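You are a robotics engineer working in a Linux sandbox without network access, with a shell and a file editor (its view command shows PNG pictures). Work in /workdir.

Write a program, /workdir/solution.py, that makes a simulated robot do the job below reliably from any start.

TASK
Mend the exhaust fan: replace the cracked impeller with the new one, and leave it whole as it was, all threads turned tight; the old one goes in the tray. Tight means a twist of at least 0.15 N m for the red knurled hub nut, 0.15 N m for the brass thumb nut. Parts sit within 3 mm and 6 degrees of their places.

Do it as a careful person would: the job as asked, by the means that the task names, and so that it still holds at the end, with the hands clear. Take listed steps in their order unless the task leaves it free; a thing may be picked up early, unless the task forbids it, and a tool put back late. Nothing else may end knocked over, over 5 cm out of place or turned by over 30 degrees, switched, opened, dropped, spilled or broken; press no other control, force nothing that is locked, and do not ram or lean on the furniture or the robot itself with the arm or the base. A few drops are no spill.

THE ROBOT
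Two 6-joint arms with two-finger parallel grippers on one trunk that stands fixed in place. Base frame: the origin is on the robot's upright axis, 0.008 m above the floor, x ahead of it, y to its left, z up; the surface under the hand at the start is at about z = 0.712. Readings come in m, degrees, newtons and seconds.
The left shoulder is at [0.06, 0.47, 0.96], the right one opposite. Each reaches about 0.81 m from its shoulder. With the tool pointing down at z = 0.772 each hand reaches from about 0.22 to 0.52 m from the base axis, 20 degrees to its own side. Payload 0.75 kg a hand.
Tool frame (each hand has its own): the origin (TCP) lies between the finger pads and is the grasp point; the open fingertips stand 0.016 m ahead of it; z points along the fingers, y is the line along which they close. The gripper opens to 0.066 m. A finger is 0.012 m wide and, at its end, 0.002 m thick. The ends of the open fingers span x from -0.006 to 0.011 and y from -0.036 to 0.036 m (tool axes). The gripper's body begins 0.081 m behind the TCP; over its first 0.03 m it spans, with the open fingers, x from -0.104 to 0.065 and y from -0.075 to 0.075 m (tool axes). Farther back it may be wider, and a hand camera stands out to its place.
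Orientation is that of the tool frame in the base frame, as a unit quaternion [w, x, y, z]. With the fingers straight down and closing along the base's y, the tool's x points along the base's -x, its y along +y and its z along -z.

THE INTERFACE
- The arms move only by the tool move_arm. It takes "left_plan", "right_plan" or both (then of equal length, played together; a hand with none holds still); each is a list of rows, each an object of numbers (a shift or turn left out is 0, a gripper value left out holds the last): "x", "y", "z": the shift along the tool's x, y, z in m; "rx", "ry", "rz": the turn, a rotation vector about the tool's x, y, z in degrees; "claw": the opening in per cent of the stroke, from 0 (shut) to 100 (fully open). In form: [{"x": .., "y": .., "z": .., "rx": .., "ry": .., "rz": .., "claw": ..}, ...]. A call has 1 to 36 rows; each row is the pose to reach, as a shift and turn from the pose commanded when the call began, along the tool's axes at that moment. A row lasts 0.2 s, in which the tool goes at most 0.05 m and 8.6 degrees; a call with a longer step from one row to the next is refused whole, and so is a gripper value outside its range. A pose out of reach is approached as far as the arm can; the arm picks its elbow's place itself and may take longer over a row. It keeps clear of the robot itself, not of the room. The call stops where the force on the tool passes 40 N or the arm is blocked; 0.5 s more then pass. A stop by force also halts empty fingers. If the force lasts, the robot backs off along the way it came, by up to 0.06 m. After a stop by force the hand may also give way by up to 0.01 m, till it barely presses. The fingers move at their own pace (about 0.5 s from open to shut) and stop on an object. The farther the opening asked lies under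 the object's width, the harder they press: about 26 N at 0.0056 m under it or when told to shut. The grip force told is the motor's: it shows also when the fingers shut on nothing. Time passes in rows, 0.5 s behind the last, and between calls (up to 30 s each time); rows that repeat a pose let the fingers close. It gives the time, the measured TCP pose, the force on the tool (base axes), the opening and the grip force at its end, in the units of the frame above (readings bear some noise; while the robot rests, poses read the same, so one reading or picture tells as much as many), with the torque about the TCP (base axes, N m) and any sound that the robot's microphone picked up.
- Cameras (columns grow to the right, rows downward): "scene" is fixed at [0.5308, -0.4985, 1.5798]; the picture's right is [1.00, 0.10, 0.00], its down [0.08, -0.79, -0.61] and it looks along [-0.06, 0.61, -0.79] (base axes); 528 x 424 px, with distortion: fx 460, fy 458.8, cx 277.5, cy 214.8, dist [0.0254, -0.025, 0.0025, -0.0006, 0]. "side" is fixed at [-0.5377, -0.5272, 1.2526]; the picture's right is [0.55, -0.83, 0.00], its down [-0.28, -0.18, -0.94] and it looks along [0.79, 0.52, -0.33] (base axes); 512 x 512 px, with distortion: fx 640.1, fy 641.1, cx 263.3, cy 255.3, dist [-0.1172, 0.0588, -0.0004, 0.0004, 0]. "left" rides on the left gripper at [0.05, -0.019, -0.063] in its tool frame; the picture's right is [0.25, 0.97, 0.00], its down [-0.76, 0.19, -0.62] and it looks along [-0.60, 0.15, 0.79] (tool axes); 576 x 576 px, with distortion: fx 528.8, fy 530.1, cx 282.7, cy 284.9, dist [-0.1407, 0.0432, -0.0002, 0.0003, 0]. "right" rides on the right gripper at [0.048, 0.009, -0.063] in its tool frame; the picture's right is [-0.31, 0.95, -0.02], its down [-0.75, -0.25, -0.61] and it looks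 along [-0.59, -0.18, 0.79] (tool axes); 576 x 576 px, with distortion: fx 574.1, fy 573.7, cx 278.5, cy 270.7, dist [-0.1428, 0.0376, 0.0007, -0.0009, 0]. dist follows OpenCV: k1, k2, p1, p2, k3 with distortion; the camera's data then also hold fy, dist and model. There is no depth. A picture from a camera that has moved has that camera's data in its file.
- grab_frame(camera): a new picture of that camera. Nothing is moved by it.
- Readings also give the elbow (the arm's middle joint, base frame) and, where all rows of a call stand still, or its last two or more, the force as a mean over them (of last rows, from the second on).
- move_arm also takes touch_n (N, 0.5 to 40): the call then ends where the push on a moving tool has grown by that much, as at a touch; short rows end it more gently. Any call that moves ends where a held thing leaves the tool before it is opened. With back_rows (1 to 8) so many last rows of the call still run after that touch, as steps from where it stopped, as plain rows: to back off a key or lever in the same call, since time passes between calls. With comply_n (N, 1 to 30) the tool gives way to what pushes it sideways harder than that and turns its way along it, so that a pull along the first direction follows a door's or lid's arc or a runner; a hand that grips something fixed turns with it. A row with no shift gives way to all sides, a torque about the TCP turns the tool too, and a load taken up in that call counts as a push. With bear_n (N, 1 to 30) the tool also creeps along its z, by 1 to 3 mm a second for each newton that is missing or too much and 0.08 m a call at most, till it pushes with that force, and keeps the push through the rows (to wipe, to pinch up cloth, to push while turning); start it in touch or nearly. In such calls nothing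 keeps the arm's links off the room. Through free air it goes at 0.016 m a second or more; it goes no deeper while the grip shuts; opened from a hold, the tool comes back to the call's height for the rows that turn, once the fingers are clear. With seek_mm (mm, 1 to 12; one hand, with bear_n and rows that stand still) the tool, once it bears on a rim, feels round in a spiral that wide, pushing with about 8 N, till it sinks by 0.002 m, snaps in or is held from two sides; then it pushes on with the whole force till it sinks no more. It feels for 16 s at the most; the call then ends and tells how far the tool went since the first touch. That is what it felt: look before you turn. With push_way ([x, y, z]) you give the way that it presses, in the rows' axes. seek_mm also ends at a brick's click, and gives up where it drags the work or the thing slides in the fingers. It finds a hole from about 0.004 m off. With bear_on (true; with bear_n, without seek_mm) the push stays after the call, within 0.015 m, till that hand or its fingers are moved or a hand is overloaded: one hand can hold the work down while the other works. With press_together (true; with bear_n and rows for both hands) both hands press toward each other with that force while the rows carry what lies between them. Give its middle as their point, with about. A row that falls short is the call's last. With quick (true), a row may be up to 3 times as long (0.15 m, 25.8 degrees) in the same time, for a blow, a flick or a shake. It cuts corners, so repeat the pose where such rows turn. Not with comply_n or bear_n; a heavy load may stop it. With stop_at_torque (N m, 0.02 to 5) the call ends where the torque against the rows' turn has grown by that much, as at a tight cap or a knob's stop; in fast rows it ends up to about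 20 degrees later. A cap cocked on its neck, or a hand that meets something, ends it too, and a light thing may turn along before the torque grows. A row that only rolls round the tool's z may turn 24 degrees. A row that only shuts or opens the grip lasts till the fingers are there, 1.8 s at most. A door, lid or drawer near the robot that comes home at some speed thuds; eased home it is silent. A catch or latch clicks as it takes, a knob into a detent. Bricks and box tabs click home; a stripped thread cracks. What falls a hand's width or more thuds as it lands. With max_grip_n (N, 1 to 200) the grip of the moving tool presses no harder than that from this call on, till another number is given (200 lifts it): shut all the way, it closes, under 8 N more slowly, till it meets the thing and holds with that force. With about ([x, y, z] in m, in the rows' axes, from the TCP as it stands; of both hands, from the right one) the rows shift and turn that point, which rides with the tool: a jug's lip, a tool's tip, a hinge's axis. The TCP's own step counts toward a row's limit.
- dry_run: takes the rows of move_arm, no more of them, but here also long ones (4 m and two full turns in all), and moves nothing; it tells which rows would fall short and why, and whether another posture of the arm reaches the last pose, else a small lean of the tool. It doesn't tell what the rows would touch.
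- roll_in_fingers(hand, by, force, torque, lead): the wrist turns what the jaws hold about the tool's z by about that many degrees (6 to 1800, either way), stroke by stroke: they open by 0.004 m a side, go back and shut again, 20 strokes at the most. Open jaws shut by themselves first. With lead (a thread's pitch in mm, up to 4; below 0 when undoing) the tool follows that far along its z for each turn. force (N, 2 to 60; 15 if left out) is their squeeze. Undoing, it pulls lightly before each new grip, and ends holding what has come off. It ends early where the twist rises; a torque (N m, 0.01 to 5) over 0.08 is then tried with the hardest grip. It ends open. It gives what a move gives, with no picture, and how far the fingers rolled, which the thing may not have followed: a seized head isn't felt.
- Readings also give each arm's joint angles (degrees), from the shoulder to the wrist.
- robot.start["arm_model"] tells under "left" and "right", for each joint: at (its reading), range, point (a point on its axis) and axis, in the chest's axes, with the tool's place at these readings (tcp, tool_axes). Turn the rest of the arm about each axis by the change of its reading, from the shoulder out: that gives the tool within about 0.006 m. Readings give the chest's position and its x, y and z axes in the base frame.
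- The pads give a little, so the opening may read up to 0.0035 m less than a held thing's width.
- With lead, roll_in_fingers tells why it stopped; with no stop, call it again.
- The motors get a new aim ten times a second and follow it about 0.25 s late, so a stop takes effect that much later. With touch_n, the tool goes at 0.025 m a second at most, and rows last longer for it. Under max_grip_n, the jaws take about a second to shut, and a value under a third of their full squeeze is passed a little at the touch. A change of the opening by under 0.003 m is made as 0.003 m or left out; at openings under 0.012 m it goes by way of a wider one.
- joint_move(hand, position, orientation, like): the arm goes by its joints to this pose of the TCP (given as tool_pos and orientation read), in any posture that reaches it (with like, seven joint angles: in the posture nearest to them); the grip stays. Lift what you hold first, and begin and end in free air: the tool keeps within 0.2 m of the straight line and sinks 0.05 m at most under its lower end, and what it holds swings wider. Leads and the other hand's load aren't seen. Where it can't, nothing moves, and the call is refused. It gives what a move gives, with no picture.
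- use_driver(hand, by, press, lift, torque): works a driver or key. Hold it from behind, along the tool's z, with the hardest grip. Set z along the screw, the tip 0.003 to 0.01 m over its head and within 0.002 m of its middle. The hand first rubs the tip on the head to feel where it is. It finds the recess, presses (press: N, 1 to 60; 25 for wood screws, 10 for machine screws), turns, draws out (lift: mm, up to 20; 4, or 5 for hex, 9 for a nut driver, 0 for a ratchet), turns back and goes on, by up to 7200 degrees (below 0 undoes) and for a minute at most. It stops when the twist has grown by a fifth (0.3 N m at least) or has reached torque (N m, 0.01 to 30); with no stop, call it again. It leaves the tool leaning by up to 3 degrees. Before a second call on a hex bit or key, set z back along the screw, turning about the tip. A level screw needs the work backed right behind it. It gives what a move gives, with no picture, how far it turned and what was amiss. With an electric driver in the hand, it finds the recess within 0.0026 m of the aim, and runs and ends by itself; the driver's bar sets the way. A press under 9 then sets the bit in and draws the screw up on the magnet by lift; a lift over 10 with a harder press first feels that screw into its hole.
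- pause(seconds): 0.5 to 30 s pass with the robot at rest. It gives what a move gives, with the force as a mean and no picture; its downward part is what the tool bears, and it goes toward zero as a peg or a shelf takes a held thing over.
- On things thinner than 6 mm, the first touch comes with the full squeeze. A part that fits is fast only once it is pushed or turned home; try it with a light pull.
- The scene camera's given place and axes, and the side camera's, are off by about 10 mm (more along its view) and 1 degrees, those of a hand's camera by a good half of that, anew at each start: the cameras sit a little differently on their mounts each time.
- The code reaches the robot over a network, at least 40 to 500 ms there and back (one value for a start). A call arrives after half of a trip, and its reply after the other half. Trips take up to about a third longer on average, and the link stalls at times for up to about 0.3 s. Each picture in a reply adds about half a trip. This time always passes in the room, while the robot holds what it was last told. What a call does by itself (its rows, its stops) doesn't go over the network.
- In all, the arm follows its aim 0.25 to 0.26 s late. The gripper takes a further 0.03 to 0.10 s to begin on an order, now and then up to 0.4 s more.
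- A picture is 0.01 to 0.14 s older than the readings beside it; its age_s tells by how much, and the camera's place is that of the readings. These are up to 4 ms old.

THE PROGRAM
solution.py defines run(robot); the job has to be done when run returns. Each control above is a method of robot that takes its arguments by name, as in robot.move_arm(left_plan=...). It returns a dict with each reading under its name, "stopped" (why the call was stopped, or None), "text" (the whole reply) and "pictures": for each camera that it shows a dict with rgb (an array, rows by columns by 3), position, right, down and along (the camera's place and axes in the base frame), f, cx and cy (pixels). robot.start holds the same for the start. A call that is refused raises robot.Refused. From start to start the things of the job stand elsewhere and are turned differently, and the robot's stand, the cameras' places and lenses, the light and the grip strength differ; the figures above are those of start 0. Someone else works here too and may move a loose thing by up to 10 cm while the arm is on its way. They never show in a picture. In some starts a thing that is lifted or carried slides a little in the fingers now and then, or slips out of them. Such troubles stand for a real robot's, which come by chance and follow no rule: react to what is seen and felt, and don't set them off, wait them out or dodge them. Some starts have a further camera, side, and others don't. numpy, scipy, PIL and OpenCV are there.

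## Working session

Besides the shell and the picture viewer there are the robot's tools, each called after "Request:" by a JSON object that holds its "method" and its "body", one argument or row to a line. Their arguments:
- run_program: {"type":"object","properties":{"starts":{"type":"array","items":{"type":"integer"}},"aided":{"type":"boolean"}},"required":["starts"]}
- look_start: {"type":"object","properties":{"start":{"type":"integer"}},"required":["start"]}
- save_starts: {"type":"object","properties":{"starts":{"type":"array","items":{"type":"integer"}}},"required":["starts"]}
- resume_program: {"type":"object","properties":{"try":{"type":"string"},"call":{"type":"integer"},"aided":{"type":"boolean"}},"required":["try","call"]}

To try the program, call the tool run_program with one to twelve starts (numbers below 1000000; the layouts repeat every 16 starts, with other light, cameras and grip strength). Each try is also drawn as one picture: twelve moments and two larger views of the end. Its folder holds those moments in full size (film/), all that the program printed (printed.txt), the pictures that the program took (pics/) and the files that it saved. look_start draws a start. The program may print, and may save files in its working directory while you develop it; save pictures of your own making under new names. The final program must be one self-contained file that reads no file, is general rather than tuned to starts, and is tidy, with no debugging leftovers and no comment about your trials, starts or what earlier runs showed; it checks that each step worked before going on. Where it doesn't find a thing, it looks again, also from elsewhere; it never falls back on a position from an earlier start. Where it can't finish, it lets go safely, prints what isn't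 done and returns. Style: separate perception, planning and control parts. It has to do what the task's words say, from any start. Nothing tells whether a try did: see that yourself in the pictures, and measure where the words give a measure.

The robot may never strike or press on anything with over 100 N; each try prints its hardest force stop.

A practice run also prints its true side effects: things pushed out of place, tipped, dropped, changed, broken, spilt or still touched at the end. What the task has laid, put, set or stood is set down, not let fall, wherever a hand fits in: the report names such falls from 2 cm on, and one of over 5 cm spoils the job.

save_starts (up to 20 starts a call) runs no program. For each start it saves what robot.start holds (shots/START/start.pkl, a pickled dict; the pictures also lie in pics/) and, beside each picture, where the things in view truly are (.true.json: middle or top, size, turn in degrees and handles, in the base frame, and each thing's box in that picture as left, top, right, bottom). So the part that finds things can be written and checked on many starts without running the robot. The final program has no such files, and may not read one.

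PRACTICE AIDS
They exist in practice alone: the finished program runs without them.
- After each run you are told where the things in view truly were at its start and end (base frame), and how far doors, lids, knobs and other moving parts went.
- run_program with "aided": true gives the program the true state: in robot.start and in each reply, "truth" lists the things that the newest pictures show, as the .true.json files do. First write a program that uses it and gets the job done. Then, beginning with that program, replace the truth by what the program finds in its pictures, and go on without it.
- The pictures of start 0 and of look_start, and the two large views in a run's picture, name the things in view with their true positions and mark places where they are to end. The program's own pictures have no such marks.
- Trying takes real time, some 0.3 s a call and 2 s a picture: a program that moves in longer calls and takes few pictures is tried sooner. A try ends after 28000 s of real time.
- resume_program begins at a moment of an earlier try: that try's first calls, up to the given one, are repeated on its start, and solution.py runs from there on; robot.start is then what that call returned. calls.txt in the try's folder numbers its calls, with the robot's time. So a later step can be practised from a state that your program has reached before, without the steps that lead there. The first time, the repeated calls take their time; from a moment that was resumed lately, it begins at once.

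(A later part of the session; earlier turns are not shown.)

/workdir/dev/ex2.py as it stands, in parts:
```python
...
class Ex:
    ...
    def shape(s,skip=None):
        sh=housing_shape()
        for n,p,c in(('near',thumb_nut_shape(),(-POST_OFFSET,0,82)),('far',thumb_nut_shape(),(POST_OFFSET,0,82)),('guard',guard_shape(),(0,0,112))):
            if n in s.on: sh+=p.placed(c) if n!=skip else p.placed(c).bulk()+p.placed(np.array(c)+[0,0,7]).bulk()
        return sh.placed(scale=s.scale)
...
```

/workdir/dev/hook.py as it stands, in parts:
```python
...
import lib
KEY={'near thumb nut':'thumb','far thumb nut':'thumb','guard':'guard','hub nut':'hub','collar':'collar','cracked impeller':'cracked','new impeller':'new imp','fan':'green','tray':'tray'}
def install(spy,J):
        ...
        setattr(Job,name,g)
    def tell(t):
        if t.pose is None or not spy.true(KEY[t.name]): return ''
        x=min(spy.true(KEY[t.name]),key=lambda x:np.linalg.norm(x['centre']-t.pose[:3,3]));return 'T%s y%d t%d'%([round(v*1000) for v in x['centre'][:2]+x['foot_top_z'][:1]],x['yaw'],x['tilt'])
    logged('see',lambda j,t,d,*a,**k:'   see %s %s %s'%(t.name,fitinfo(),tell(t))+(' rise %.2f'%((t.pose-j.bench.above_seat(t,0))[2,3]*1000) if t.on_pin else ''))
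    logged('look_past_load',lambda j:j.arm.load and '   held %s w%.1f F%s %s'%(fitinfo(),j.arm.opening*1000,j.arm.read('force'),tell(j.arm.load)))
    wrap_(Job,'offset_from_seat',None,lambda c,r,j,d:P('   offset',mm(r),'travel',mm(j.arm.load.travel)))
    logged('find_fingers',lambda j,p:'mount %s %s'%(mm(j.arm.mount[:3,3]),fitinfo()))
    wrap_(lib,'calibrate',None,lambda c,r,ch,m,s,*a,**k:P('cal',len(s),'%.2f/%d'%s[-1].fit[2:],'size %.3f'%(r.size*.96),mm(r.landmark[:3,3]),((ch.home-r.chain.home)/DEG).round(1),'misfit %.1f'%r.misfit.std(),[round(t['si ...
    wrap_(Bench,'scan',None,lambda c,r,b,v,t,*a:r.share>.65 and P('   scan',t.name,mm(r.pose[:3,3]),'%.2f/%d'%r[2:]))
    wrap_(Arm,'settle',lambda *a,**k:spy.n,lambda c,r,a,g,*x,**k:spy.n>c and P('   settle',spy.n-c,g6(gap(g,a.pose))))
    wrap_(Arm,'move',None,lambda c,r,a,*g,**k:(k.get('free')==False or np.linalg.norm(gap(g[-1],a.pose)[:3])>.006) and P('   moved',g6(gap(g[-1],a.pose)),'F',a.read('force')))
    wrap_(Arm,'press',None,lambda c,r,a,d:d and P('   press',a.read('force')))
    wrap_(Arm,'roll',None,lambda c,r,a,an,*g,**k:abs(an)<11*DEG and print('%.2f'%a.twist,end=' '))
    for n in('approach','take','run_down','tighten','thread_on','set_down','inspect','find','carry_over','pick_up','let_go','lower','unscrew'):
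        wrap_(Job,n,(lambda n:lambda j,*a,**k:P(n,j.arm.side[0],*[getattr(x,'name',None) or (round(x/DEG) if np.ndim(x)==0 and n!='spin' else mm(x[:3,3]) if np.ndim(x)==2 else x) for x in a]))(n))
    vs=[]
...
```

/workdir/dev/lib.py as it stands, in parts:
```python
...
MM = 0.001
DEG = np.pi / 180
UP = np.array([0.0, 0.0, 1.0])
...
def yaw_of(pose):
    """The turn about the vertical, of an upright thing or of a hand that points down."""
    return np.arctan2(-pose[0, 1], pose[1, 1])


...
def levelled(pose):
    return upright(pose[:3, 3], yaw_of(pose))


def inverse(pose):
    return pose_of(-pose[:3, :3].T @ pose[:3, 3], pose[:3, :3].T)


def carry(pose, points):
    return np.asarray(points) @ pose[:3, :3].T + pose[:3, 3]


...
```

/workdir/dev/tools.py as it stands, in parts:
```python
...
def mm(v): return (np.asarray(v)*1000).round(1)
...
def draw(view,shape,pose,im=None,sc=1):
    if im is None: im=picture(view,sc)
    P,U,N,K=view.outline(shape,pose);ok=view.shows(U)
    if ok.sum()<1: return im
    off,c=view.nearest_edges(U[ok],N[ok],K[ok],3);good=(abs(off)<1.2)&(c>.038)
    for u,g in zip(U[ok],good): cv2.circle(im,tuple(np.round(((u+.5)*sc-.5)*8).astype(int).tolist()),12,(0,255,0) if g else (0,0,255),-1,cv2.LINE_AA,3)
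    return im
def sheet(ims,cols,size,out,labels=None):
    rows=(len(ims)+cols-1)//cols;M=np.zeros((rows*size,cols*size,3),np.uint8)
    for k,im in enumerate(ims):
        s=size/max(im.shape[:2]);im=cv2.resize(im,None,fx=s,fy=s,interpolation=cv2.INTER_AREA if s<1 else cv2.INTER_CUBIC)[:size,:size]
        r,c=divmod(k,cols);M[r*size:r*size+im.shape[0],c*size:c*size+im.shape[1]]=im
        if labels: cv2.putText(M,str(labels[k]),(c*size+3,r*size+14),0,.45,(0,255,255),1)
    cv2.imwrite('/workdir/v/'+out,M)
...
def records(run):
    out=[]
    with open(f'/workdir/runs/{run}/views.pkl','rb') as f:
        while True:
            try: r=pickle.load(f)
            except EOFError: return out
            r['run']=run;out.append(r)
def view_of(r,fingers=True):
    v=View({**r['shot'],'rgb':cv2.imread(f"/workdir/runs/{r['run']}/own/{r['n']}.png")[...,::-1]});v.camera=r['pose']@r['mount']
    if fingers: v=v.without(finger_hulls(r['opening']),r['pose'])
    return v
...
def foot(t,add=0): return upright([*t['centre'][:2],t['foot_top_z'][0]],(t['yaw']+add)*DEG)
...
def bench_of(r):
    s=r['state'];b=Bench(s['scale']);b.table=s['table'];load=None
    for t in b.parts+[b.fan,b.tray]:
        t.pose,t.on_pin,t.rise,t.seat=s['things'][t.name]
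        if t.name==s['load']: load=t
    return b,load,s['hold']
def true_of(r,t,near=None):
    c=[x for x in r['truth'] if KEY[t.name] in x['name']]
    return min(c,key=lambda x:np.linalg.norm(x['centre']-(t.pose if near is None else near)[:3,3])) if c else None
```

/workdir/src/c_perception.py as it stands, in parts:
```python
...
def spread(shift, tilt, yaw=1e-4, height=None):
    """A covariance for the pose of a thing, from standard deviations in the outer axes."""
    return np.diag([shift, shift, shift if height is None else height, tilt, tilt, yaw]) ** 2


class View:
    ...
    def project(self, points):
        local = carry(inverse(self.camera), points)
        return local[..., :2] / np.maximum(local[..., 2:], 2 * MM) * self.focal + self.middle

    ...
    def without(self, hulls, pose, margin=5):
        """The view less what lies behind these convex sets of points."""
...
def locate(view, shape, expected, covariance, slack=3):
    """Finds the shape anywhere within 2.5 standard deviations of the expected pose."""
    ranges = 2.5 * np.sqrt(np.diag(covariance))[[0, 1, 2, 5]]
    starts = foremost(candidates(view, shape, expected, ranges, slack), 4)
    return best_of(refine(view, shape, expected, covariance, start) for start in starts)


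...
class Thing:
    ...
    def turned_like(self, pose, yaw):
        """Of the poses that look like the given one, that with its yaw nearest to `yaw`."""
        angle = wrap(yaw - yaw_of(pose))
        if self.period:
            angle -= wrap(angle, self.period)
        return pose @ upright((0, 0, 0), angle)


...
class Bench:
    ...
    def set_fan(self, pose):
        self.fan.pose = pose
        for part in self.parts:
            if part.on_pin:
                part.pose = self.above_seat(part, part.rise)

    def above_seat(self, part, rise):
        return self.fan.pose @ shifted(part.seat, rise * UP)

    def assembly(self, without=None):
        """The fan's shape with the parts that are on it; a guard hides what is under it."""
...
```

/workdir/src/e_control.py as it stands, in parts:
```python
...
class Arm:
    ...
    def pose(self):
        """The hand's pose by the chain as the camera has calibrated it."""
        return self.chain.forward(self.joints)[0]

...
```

```bash
cd /workdir; cat > dev/st.sh <<'E'
#!/bin/bash
# status of all starts of a run: the setbacks with their steps
for d in $(ls -d /workdir/runs/$1_start* | sort -t t -k3 -n); do echo -n "## ${d##*_}: "; awk '/^===/{s=$3" "$4" "$5" "$6" "$7" "$8;sub(/ *\(.*/,"",s)} /^[0-9]+ /{n=$1} /Setback|FAIL|FINI|rror|Not done|mended/{l=substr($0,1,95);sub(/Setback: /,"",l); if(l==p){printf "+"}else{if(s!=q)printf "\n  [%s]",s; printf " @%s %s",n,l};p=l;q=s}END{print ""}' $d/out.txt; done
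E
chmod +x dev/st.sh; dev/st.sh 022
```

```text
## start0: 
  [471 fit the hub nut] @567 the hub nut does not go on its pin.++++ @910 FAILED fit the hub nut
## start1: 
  [928 take the hands away] @926 FINISHED
## start3: 
  [127 take off the far thumb] @183 the far thumb nut is not free.
  [460 fit the hub nut] @552 the hub nut does not go on its pin.+ @688 stopped in row 4 (left hand): the force on the tool passed its limit at 45 N (the read @695 the hub nut is not seen in the fingers. @713 the hub nut is out of reach. @713 FAILED fit the hub nut
## start4: 
  [442 fit the hub nut] @538 the hub nut does not go on its pin. @561 the fan is not where it was. @648 the hub nut does not go on its pin.++ @812 FAILED fit the hub nut
## start5: 
  [612 fit the far thumb nut] @755 stopped in row 5 (left hand): the held thing left the tool; the commanded pose is now 
  [929 take the hands away] @927 FINISHED
## start6: 
  [500 fit the guard] @591 the guard does not go on its pin. @595 the fan is not where it was. @679 the guard does not go on its pin. @747 the fan is not where it was.+ @761 FAILED fit the guard
## start7: 
  [0 find the things] @16     if not job.attempt(step): print('FAILED',name);return @16 KeyError: 'size'
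## start9: 
  [0 find the things] @37 the tray is not in sight.
  [576 fit the guard] @579 the guard is not where it was.
  [877 take the hands away] @876 FINISHED
## start10: 
  [0 find the things] @8     if not job.attempt(step): print('FAILED',name);return @8 KeyError: 'size'
## start13: 
  [849 take the hands away] @847 FINISHED
## start14: 
  [469 fit the hub nut] @571 the hub nut does not go on its pin.+
  [869 fit the far thumb nut] @877 stopped in row 5 (left hand): the held thing left the tool; the commanded pose is now  @981 the far thumb nut does not sit home.
  [1142 slide the fan back] @1155 the fan is not where it was.
  [1161 take the hands away] @1160 FINISHED
## start15: 
  [490 fit the hub nut] @579 the hub nut does not go on its pin.
  [973 take the hands away] @972 FINISHED
```

```bash
cd /workdir && sed -i "s/'fan':'green'/'fan':'green ex'/; s/spy.true('green')/spy.true('green ex')/" dev/hook.py; cat > dev/t22.py <<'E'
"""insertion attempts: estimated and true offsets in base axes"""
from tools import *
for a in sys.argv[1:]:
  run,n0,n1=a.split(':');print(run)
  for r in records(run):
    if not int(n0)<=r['n']<=int(n1) or not r['state']['load']: continue
    b,load,hold=bench_of(r)
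    v=view_of(r);f=locate(v,load.shape,r['pose']@hold,spread(1.5*MM,2*DEG,2*DEG if load.period else 1e-4),4);v2=v.without(load.shape.hulls,f.pose)
    g=locate(v2,b.assembly(),levelled(b.fan.pose),spread(2*MM,.5*DEG,1*DEG),4);b.set_fan(g.pose)
    T=true_of(r,load,r['pose']);F=true_of(r,b.fan)
    tr=(foot(T)-b.fan.turned_like(foot(F,45),yaw_of(g.pose))@load.seat)[:3,3] if T and F else np.zeros(3)
    print(r['n'],mm((f.pose-b.above_seat(load,0))[:3,3]),'T',mm(tr).round(),'tilt',(f.pose[:2,2]/DEG).round(),T and T['tilt'],'hold',mm((inverse(r['pose'])@f.pose)[:3,3]),'%.2f/%d %.2f/%d'%(*f[2:],*g[2:]),'w',mm(r['opening']))
E
cd dev; python t22.py 022_start0:471:530 022_start4:442:490 022_start3:460:505 022_start15:490:525 | sed -E 's/ +/ /g; s/\[ /[/g'
```

```text
022_start0
483 [2. -1.1 29.8] T [3. 0. 29.] tilt [4. 1.] 0 hold [0.4 -0.2 18.2] 0.73/27 0.78/173 w 23.2
485 [-0.8 0.9 17.6] T [0. 2. 16.] tilt [0. 1.] 4 hold [0.6 -0.3 17.9] 0.78/28 0.75/132 w 23.2
492 [2.2 -0.7 11.2] T [2. 0. 9.] tilt [-1. 1.] 5 hold [0.6 -0.3 17.9] 0.74/26 0.76/129 w 23.2
494 [-0.9 1.1 16.8] T [0. 2. 15.] tilt [0. 1.] 3 hold [0.6 -0.3 17.8] 0.73/27 0.75/127 w 23.2
499 [2.3 -1.2 11.3] T [3. -1. 9.] tilt [0. 2.] 4 hold [0.9 -0.3 17.5] 0.68/26 0.75/127 w 23.2
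501 [-0.1 0.6 16.1] T [1. 1. 14.] tilt [0. 2.] 3 hold [0.9 -0.4 17.6] 0.82/31 0.74/123 w 23.2
506 [1.7 -1.7 11.3] T [2. -1. 9.] tilt [-1. -0.] 5 hold [1. -0.4 17.4] 0.76/28 0.74/123 w 23.2
508 [-0.3 0.1 16.1] T [0. 1. 14.] tilt [-0. 1.] 4 hold [0.9 -0.3 17.6] 0.76/29 0.72/120 w 23.2
513 [2.1 -0.4 11.3] T [3. 0. 9.] tilt [-1. 0.] 4 hold [0.9 -0.3 17.5] 0.73/27 0.75/121 w 23.2
515 [0.2 -0.6 16.1] T [1. 0. 14.] tilt [0. 1.] 3 hold [1. -0.3 17.5] 0.71/27 0.75/129 w 23.2
519 [0.6 -2. 11.2] T [1. -2. 9.] tilt [-1. 0.] 5 hold [1.1 -0.3 17.4] 0.82/31 0.73/124 w 23.2
521 [-0.6 -0.7 16.5] T [0. 0. 15.] tilt [-0. 1.] 4 hold [1. -0.3 17.6] 0.76/29 0.75/126 w 23.2
525 [2.3 -1.1 11.3] T [3. -1. 9.] tilt [1. -0.] 4 hold [1.4 -0.5 17.1] 0.76/28 0.74/121 w 23.2
527 [0.6 -0.7 17.3] T [1. 0. 15.] tilt [0. 2.] 3 hold [1.5 -0.6 17.1] 0.74/28 0.74/124 w 23.2
022_start4
453 [-0.1 1.9 29.9] T [1. 2. 29.] tilt [4. -1.] 0 hold [0.4 -0.1 17.8] 0.76/29 0.90/233 w 24.1
455 [0. -0. 18.6] T [0. 1. 17.] tilt [0. 1.] 4 hold [0.2 -0.2 18.1] 0.69/27 0.88/203 w 24.1
461 [-0.3 -0.2 8.7] T [0. 0. 9.] tilt [1. 0.] 0 hold [0.4 -0.5 17.1] 0.78/28 0.91/167 w 23.1
463 [-1.1 -0.3 11.9] T [0. 1. 11.] tilt [2. 3.] 0 hold [0.6 -1. 15.5] 0.68/25 0.90/165 w 23.1
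467 [1.3 -0.7 11.9] T [2. -1. 9.] tilt [-0. 0.] 4 hold [0.9 -1. 15.2] 0.76/28 0.90/171 w 23.1
469 [0.3 0.5 17.9] T [1. 1. 15.] tilt [-0. 2.] 3 hold [0.8 -1.1 15.3] 0.73/27 0.90/189 w 23.1
474 [1.1 -1.5 11.7] T [2. -1. 9.] tilt [0. -0.] 5 hold [1. -1.1 15.2] 0.70/23 0.93/179 w 23.0
476 [-0.5 -0.3 17.3] T [1. 0. 15.] tilt [-0. 2.] 4 hold [0.9 -1.1 15.3] 0.73/24 0.86/182 w 23.0
483 [2.6 -0.2 12. ] T [4. 0. 9.] tilt [-1. -0.] 5 hold [1. -1.1 15.2] 0.70/23 0.89/175 w 23.0
485 [-0.5 0.6 15.6] T [1. 1. 13.] tilt [-0. 2.] 4 hold [1. -1.1 15.2] 0.70/23 0.92/188 w 23.0
489 [-1.3 0.2 10.8] T [-1. -1. 8.] tilt [-1. -2.] 7 hold [0.4 -0.8 13.8] 0.74/23 0.76/134 w 22.7
022_start3
470 [-1.9 0.9 32. ] T [-2. 1. 32.] tilt [2. -1.] 0 hold [0.9 -0.1 18.2] 0.83/30 0.79/214 w 23.0
472 [0.3 0.4 17.8] T [0. 1. 18.] tilt [1. -0.] 2 hold [1. -0.1 18.1] 0.92/33 0.83/194 w 23.0
475 [-0.2 0.1 8.8] T [0. 0. 9.] tilt [0. 0.] 0 hold [1.5 -0.3 17.7] 0.81/29 0.86/173 w 23.0
477 [2.2 -0. 17.1] T [3. 0. 17.] tilt [1. 2.] 1 hold [1.5 -0.4 17.6] 0.84/31 0.80/194 w 23.0
484 [-0.2 0. 8.9] T [0. 0. 9.] tilt [0. 1.] 0 hold [1.9 -0.7 16.9] 0.81/29 0.85/173 w 23.0
486 [3.1 -2.2 20.8] T [3. -2. 20.] tilt [2. 1.] 3 hold [2.2 -0.7 16.6] 0.78/28 0.82/193 w 22.7
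489 [1.5 -2.2 10.9] T [1. -2. 9.] tilt [-2. 0.] 5 hold [2.1 -0.5 16.6] 0.71/25 0.80/179 w 22.7
491 [0.3 -1. 19.1] T [0. -1. 18.] tilt [1. 1.] 3 hold [2.3 -0.6 16.5] 0.77/27 0.81/193 w 22.7
498 [2.3 0. 10.9] T [2. 0. 9.] tilt [-2. 0.] 5 hold [2.2 -0.5 16.4] 0.77/27 0.80/183 w 22.7
500 [-0.3 -0.4 19. ] T [0. -1. 18.] tilt [1. 3.] 2 hold [2.4 -0.6 16.2] 0.81/30 0.82/195 w 22.7
504 [-0.8 0.1 9.3] T [0. 0. 9.] tilt [1. 1.] 0 hold [2.3 -0.9 15.7] 0.75/27 0.72/155 w 23.2
022_start15
500 [-1.2 2.3 30.4] T [0. 3. 31.] tilt [2. -2.] 0 hold [0.4 0.9 19.6] 0.85/35 0.74/188 w 23.8
502 [-0.1 -1.8 18.7] T [1. -1. 19.] tilt [2. 1.] 3 hold [0.7 0.9 19.5] 0.88/37 0.80/158 w 23.8
509 [-0.6 -0. 8.2] T [0. -1. 6.] tilt [3. -1.] 5 hold [0.5 0.6 18.9] 0.72/28 0.77/132 w 23.2
511 [-0.9 -0.1 19.6] T [0. 0. 18.] tilt [3. 1.] 3 hold [0.6 0.5 19. ] 0.74/28 0.83/169 w 23.2
518 [2. -0.6 10.7] T [2. -1. 10.] tilt [0. -1.] 2 hold [0.8 0.5 18.9] 0.78/28 0.85/159 w 23.0
520 [-0.8 0.4 15.8] T [0. 0. 15.] tilt [3. 2.] 1 hold [1.1 0.5 18.6] 0.79/30 0.84/156 w 23.0
523 [-0.8 -1. 10.2] T [0. -2. 8.] tilt [1. -0.] 3 hold [1.6 0.3 17.9] 0.76/29 0.82/150 w 23.0
525 [-0.6 0.5 18.1] T [0. 0. 17.] tilt [1. 2.] 1 hold [1.6 0.5 18.1] 0.74/28 0.88/165 w 23.0
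```

```bash
cd /workdir && for s in 0 1 3 4 5 6 9 13 14 15; do echo -n "s$s "; awk '/STEP/{if(k)printf "%s:%s..%s ",k,a,b;k="";f=($4=="take")} /see (near|far|hub).*rise/&&f{if(!k){k=$3;c=0};c++;if(c==3)a=$NF;b=$NF} /run_down/{printf "| %s %s ",$4,o} /offset/{o=$0;sub(/.*offset /,"",o);sub(/ travel/,"",o)}' runs/022_start$s/out.txt; echo; done; cd dev; cat > t23.py <<'E'
from tools import *
ims=[];lab=[]
for a in sys.argv[1:]:
  run,*ns=a.split(':')
  for r in records(run):
    if str(r['n']) not in ns: continue
    b,load,hold=bench_of(r);v=view_of(r)
    f=locate(v,load.shape,r['pose']@hold,spread(1.5*MM,.3*DEG),4);im=draw(v,load.shape,f.pose,sc=2)
    u=np.int32(v.project(carry(f.pose,6*MM*UP))*2);ims.append(im[max(u[1]-220,0):u[1]+220,max(u[0]-220,0):u[0]+220]);lab.append('%s %d %.2f/%d'%(run[-3:],r['n'],*f[2:]))
sheet(ims,3,440,'a.png',lab)
E
python t23.py 022_start0:483 022_start4:453:461 022_start3:470 022_start15:500 021_start12:380:379:381
```

```text
s0 near:0.24..5.33 far:-0.28..4.53 hub:1.01..8.47 
s1 near:-0.20..5.29 far:0.01..4.96 hub:0.76..9.04 | hub [0.5 8.4] 9.6 | far [0.7 6.3] 11.5 | near [0.8 5.2] 11.5 
s3 near:-0.89..5.12 far:0.81..6.50 hub:0.60..9.19 
s4 near:-0.69..5.30 far:0.06..6.16 hub:0.95..9.51 
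s5 near:-0.15..5.51 far:-0.47..5.34 hub:0.78..8.32 | hub [0.4 7.7] 9.4 | far [0.4 6.7] 11.3 | far [0.4 6.7] 11.3 | near [0.6 6.6] 11.3 
s6 near:-0.36..6.14 far:-0.88..6.14 hub:0.20..6.65 | hub [0.3 7.2] 9.5 
s9 near:-0.33..5.93 far:-0.17..6.11 hub:0.73..6.65 | hub [0.7 6.7] 9.2 | far [0.4 6.7] 11.1 | near [0.5 7.8] 11.1 
s13 near:-0.48..6.09 far:-0.42..5.88 hub:0.20..6.96 | hub [0.3 8. ] 9.2 | far [0.3 6.4] 11.1 | near [0.4 6.2] 11.1 
s14 near:-0.85..4.32 far:0.14..4.97 hub:-0.03..7.14 | hub [1.  7.6] 9.2 | far [0.3 5.4] 11.1 | far [0.3 5.4] 11.1 | near [0.7 7.1] 11.1 
s15 near:-0.57..5.21 far:-0.16..5.89 hub:-0.39..6.54 | hub [0.7 7.4] 9.4 | far [0.6 8.6] 11.3 | near [0.3 5.1] 11.3 
```

View /workdir/v/a.png

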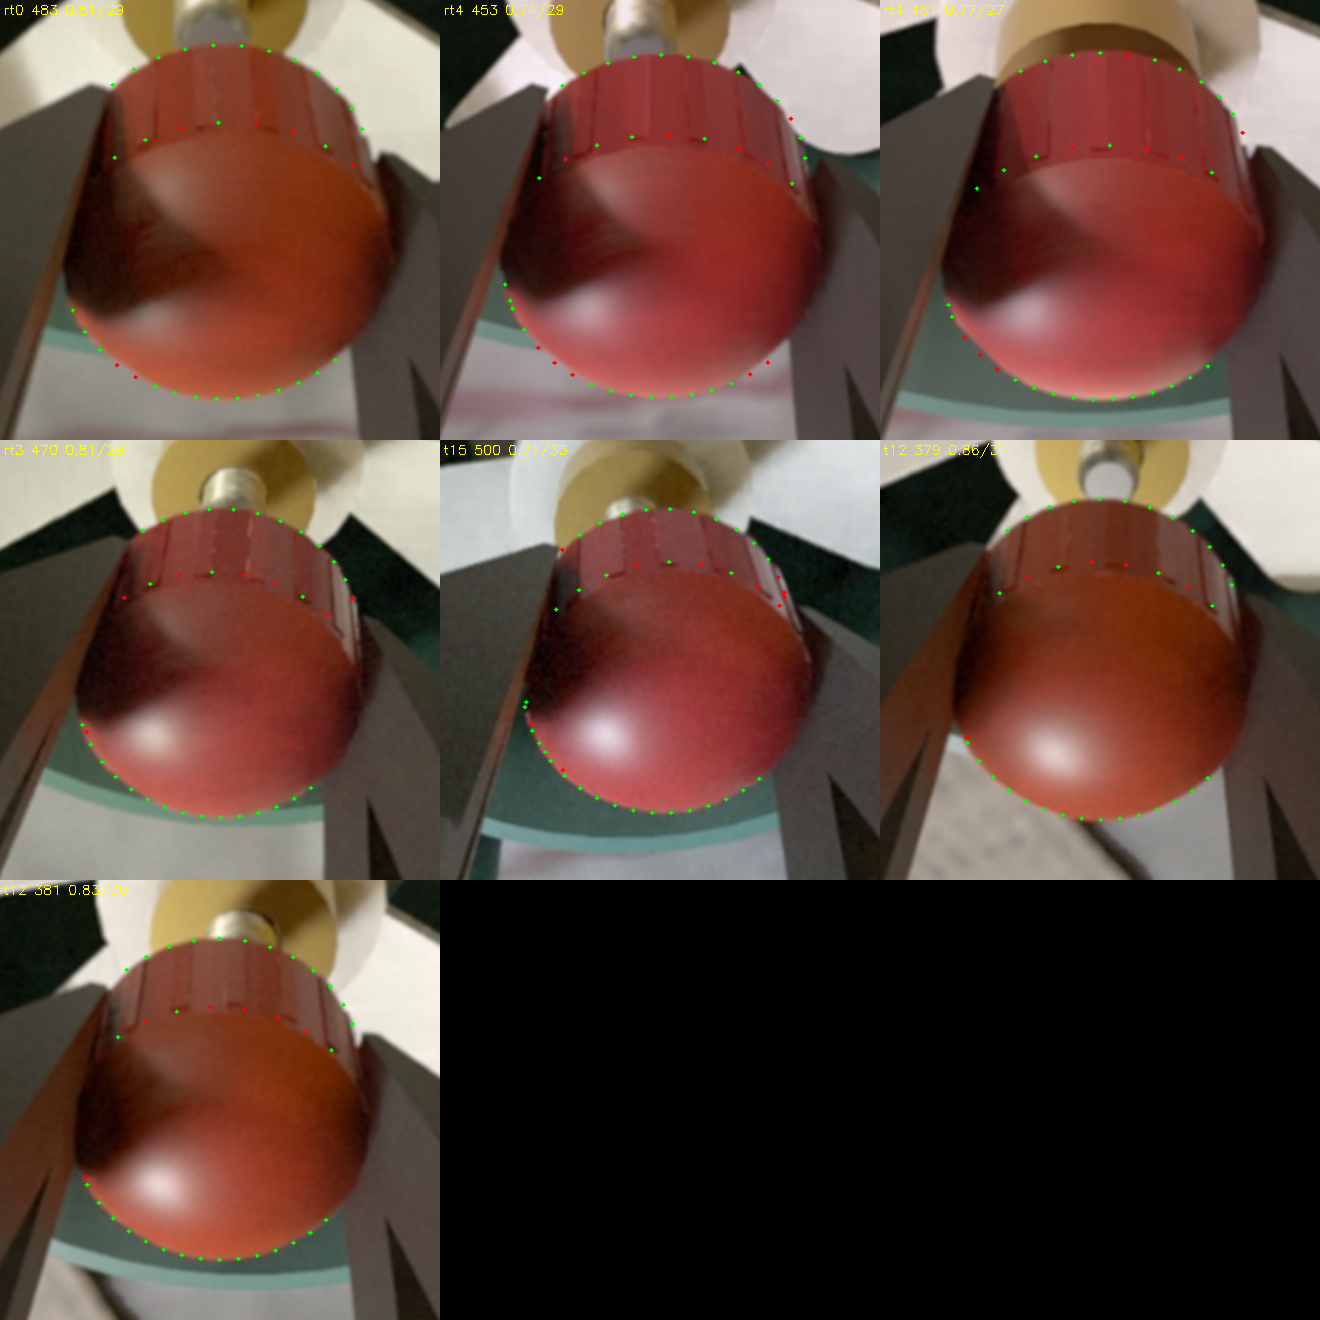

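```bash
cd /workdir && wc -l src/*.py && cat src/a_geometry.py src/b_shapes.py
```

```text
  113 src/a_geometry.py
  228 src/b_shapes.py
  430 src/c_perception.py
  217 src/d_planning.py
  177 src/e_control.py
  579 src/f_job.py
 1744 total
"""Replace the cracked impeller of an exhaust fan.

The fan is taken apart from the top (thumb nuts, guard, hub nut, collar, impeller), the loose
parts are parked on the free cloth beside it, and it is built up again round the new impeller.
The arm's readings are only roughly right, so each grasp and each fit is steered by a hand camera.

Parts of this file: geometry, shapes of the things, perception, planning, control, the job.
Lengths are in metres, angles in radians unless named otherwise; a pose is a 4 x 4 matrix.
"""
from collections import namedtuple
from contextlib import contextmanager
from copy import copy
from functools import cached_property, partial
from itertools import combinations, product

import cv2
import numpy as np
from scipy.optimize import least_squares
from scipy.spatial.transform import Rotation

# ======================================================================================
# Geometry
# ======================================================================================

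MM = 0.001
DEG = np.pi / 180
UP = np.array([0.0, 0.0, 1.0])
FINGERS_DOWN = np.diag([-1.0, 1.0, -1.0])


def turn(vector):
    return cv2.Rodrigues(np.asarray(vector, float))[0]


def turn_vector(matrix):
    return Rotation.from_matrix(matrix[:3, :3]).as_rotvec()


def unit(vectors):
    return vectors / np.maximum(np.linalg.norm(vectors, axis=-1, keepdims=True), 1e-12)


def wrap(angle, period=2 * np.pi):
    return (angle + period / 2) % period - period / 2


def pose_of(position=(0, 0, 0), rotation=None):
    pose = np.eye(4)
    pose[:3, 3] = position
    if rotation is not None:
        pose[:3, :3] = rotation
    return pose


def upright(position, yaw=0.0):
    return pose_of(position, turn(UP * yaw))


def pointing_down(position, yaw=0.0):
    return pose_of(position, turn(UP * yaw) @ FINGERS_DOWN)


def yaw_of(pose):
    """The turn about the vertical, of an upright thing or of a hand that points down."""
    return np.arctan2(-pose[0, 1], pose[1, 1])


def tilt_of(pose):
    return np.arccos(np.clip(pose[2, 2], -1, 1))


def levelled(pose):
    return upright(pose[:3, 3], yaw_of(pose))


def inverse(pose):
    return pose_of(-pose[:3, :3].T @ pose[:3, 3], pose[:3, :3].T)


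def carry(pose, points):
    return np.asarray(points) @ pose[:3, :3].T + pose[:3, 3]


def shifted(pose, shift):
    return pose_of(pose[:3, 3] + shift, pose[:3, :3])


def nudged(pose, step):
    """The pose shifted by step[:3] and turned about its own origin by step[3:], in outer axes."""
    return pose_of(pose[:3, 3] + step[:3], turn(step[3:]) @ pose[:3, :3])


def gap(start, end):
    """The step that nudges start to end."""
    return np.r_[end[:3, 3] - start[:3, 3], turn_vector(end[:3, :3] @ start[:3, :3].T)]


def distance(first, second):
    """How far apart two poses are, seen from above."""
    return np.linalg.norm(first[:2, 3] - second[:2, 3])


def lever(arm):
    """Turns a step of a rigid body at one point into its step at the point `arm` away."""
    matrix = np.eye(6)
    matrix[:3, 3:] = np.cross(np.eye(3), arm).T
    return matrix


def around(angles):
    return np.stack([np.cos(angles), np.sin(angles), np.zeros_like(angles)], -1)


# ======================================================================================
# Shapes of the things (own frames with z up from the foot, nominal sizes in millimetres)
# ======================================================================================

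# Kinds of edge: any change of colour, the border of something green, the border of something
# dark. The last two run with the thing on their left.
STEP, GREEN, DARK = range(3)

# An edge with a bulge is the outline of a tube of that radius, to the right of its middle line.
Edges = namedtuple("Edges", "points tangents kinds bulges")
Cylinder = namedtuple("Cylinder", "x y radius bore bottom top")


def hidden(points, eye, cylinders):
    """Which points lie behind one of the cylinders."""
    behind = np.zeros(len(points), bool)
    rays = eye - points
    climb = np.where(abs(rays[:, 2]) < 1e-9, 1e-9, rays[:, 2])
    run = np.maximum((rays[:, :2] ** 2).sum(1), 1e-12)
    for x, y, radius, bore, bottom, top in cylinders:
        enter = np.clip((bottom - points[:, 2]) / climb, 0, 1)
        leave = np.clip((top - points[:, 2]) / climb, 0, 1)
        offsets = points[:, :2] - (x, y)
        nearest = np.clip(-(offsets * rays[:, :2]).sum(1) / run, enter, leave)
        distances = np.linalg.norm(offsets + np.array([nearest, enter, leave])[..., None] * rays[:, :2], axis=2)
        behind |= (leave - enter > 1e-3) & (distances[0] < 0.99 * radius) & (distances.max(0) > bore)
    return behind


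class Shape:
    """Edges to look for, upright cylinders that hide edges, and convex hulls of the bulk."""

    def __init__(self, edges=(), solids=(), hulls=()):
        self.edges, self.solids, self.hulls = list(edges), list(solids), list(hulls)

    def __add__(self, other):
        return Shape(self.edges + other.edges, self.solids + other.solids,
                     self.hulls + other.hulls)

    @property
    def count(self):
        return sum(len(edges.points) for edges in self.edges)

    def placed(self, shift=(0, 0, 0), yaw=0.0, scale=1.0):
        """The shape scaled and turned about its origin, and then shifted."""
        pose = upright(shift, yaw)
        edges = [Edges(carry(pose, scale * points), tangents @ pose[:3, :3].T, kinds, scale * bulges)
                 for points, tangents, kinds, bulges in self.edges]
        solids = [Cylinder(*carry(pose, (x, y, 0))[:2], radius, bore, bottom + shift[2], top + shift[2])
                  for x, y, radius, bore, bottom, top in scale * np.array(self.solids)]
        return Shape(edges, solids, [carry(pose, scale * hull) for hull in self.hulls])

    def repeated(self, count):
        return sum((self.placed(yaw=2 * np.pi * k / count) for k in range(count)), Shape())

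    def bulk(self):
        """The shape as something that only hides others."""
        return Shape(solids=self.solids, hulls=self.hulls)

    def contours(self, eye):
        points, tangents, kinds, bulges = (np.concatenate(column) for column in zip(*self.edges))
        sideways = np.cross(tangents, eye - points)
        sine = np.clip(abs(bulges) / np.maximum(np.linalg.norm(sideways, axis=1), 1e-9), 0, 1)
        points = (points + (bulges * np.sqrt(1 - sine ** 2))[:, None] * unit(sideways)
                  + (abs(bulges) * sine)[:, None] * unit(np.cross(sideways, tangents)))
        return points, tangents, kinds

    def seen_from(self, eye):
        """Points, tangents and kinds of the edges that the eye can see."""
        contours = self.contours(eye)
        visible = ~hidden(contours[0], eye, self.solids)
        return [column[visible] for column in contours]


def edge(points, tangents, kind, bulge):
    count = len(points)
    return Shape([Edges(points, tangents, np.full(count, kind), np.full(count, float(bulge)))])


def line(start, end, count, kind=STEP, bulge=0):
    start, end = np.array(start, float), np.array(end, float)
    shares = (np.arange(count)[:, None] + 0.7) / (count + 0.4)
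    return edge(start + shares * (end - start), np.tile(unit(end - start), (count, 1)), kind, bulge)


def ring(radius, height, count, bulge=0):
    angles = np.arange(count) * 2 * np.pi / count
    return edge(radius * around(angles) + height * UP, around(angles + np.pi / 2), STEP, bulge)


def tube(start, end, radius, count):
    return line(start, end, count, bulge=radius) + line(start, end, count, bulge=-radius)


def wire(corners, radius):
    shape = Shape()
    ball = radius * np.r_[np.eye(3), -np.eye(3)]
    for start, end in zip(corners, corners[1:]):
        shape += tube(start, end, radius, 1) + Shape(hulls=[np.r_[start + ball, end + ball]])
    return shape


def solid(radius, bottom, top, bore=0):
    circle = radius * around(np.arange(16) * np.pi / 8)
    return Shape(solids=[Cylinder(0, 0, radius, bore, bottom, top)],
                 hulls=[np.r_[circle + bottom * UP, circle + top * UP]])


def slab(corner, top):
    """The bulk of a square plate, given by one corner."""
    square = np.array([turn(UP * k * np.pi / 2) @ corner for k in range(4)])
    return Shape(hulls=[np.r_[square, square + top * UP]])


def column(radius, bottom, top, count):
    """An upright cylinder with its flanks and its top edge."""
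    flank_count = int(np.clip(count * (top - bottom) / (6 * radius), 2, 10))
    return (solid(radius, bottom, top) + ring(radius, top, count)
            + tube(bottom * UP, top * UP, radius, flank_count))


FINGER_TIP = 16 * MM


def finger_corner(opening, side, back, camera_side, outer):
    """A corner of a finger's cross-section, `back` behind its tip, in the tool frame."""
    x = 7.6 * MM + 0.209 * back if camera_side else -2.3 * MM - 0.335 * back
    y = 1.9 * MM + 0.415 * back if outer else 0.087 * back
    return x, side * (opening / 2 + y), FINGER_TIP - back


def fingers_shape(opening):
    outline = (((0, True, False), (0, False, False), 10),
               ((0, False, False), (30 * MM, False, False), 16),
               ((20 * MM, True, True), (0, True, True), 16))
    return sum((line(*[finger_corner(opening, side, *end) for end in (start, stop)][::side],
                     count, DARK)
                for side in (-1, 1) for start, stop, count in outline), Shape())


def finger_hulls(opening):
    return [np.array([finger_corner(opening, side, back, camera_side, outer)
                      for back in np.linspace(0, 70 * MM, 5)
                      for camera_side in (True, False) for outer in (True, False)])
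            for side in (-1, 1)]


def hand_points():
    """Points on the gripper's body and its camera, in the tool frame."""
    body = grid((85, 75, 20), (21.25, 25, 20)) + (-20, 0, -101)
    camera = grid((15, 45, 0), (15, 15, 1)) + (55, 0, -50)
    wrist = grid((40, 40, 60), (20, 20, 30)) + (0, 0, -180)
    return np.r_[body, camera, wrist] * MM


POST_OFFSET, STUD_TOP, SHAFT_TOP, TRAY_FLOOR = 100.7, 76.8, 81.8, 4


def housing_shape():
    """The square plate with the duct; the two posts stand on the x axis."""
    corner = 85 * np.sqrt(2)
    plate = line((corner, 0, 3), (0, corner, 3), 40, GREEN).repeated(4) + slab((corner, 0, 0), 3)
    hole = ring(3, 3, 10).placed((0, 101, 0))
    post = (tube(6 * UP, 58 * UP, 7.9, 8) + solid(7.9, 0, 61)).placed((POST_OFFSET, 0, 0))
    return plate + (hole + post).repeated(2) + solid(66.25, 0, 61, bore=62.6)


def rim_shape():
    return ring(66.25, 61, 60) + ring(62.6, 61, 60)


def impeller_shape():
    """A tall hub with five pitched blades low on it; the first one lies along x."""
    pitch = turn((24 * DEG, 0, 0))
    half = [(20, 7.75), (45, 16.55), (50.5, 16.5), (54.5, 11), (56.5, 3)]
    corners = [pitch @ (u, side * v, 0) + 10 * UP for side in (-1, 1) for u, v in half[::-side]]
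    blade = Shape(hulls=[np.array(corners + [10 * UP])])
    for first, count in ((0, 7), (3, 3), (5, 3), (8, 7)):
        blade += line(corners[first], corners[first + 1], count, bulge=0.8)
    return blade.repeated(5) + column(17.05, 14, 29.8, 36) + solid(17.05, 0, 14) + ring(4.3, 29.8, 12)


def motor_shape():
    return ring(25.85, 27, 30)


def shaft_shape():
    return tube(36 * UP, 71 * UP, 3.9, 10) + solid(3.9, 30, 80) + ring(3.05, SHAFT_TOP, 14)


def stud_shape():
    return tube(65 * UP, 74 * UP, 2.8, 3) + solid(2.8, 61, 75) + ring(2, STUD_TOP, 8)


def collar_shape():
    return column(10.5, 0, 10, 36) + ring(4.3, 10, 14) + ring(10.5, 0, 30)


def hub_nut_shape():
    dome = ring(6.75, 11.5, 40, bulge=6.35) + solid(11.9, 0, 15) + solid(8.5, 0, 18)
    return column(13.3, 0, 12, 30) + ring(13.3, 0, 36) + dome


def thumb_nut_shape():
    return column(12.95, 6, 17, 40) + ring(3.22, 17, 12) + ring(12.95, 6, 30) + solid(7, 0, 6)


def guard_shape():
    """A dome of wire rings with a knob on top and two eyed arms along x."""
    shape = (ring(14.5, 49.3, 40, bulge=1.5) + tube(38 * UP, 48 * UP, 16, 3) + ring(16, 36.6, 30)
             + solid(16.15, 36.6, 49.3))
    rings = [(26, 37.1), (37, 33), (47, 26), (57, 16), (63.8, 4.9)]
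    for radius, height in rings:
        shape += (ring(radius - 0.75, height, 18) + ring(radius + 0.65, height, 18)).placed(yaw=10 * DEG)
        shape += wire(radius * around(np.arange(25) * np.pi / 12) + (height - 0.7) * UP, 1.2).bulk()
    spoke = wire([np.array([radius, 0, height - 1]) for radius, height in [(16, 39)] + rings], 1.2)
    eye = (ring(9.05, 3.8, 16) + ring(3.55, 3.8, 10)).placed((POST_OFFSET, 0, 0))
    arm = line((68, 4.9, 3.8), (92, 4.9, 3.8), 7) + line((68, -4.9, 3.8), (92, -4.9, 3.8), 7)
    arm += wire([np.array([64, 0, 2]), np.array([92, 0, 2])], 5).bulk()
    arm += solid(9, 0, 3.7).placed((POST_OFFSET, 0, 0))
    return shape + spoke.bulk().repeated(6) + (arm + eye).repeated(2)


def tray_shape():
    rim = line((66, 73.5, 20), (-66, 73.5, 20), 24) + line((73, 68, 20), (68, 73, 20), 1)
    return (rim + line((60, 71, 2), (-60, 71, 2), 10)).repeated(4) + slab((80, 80, 0), 20)
```

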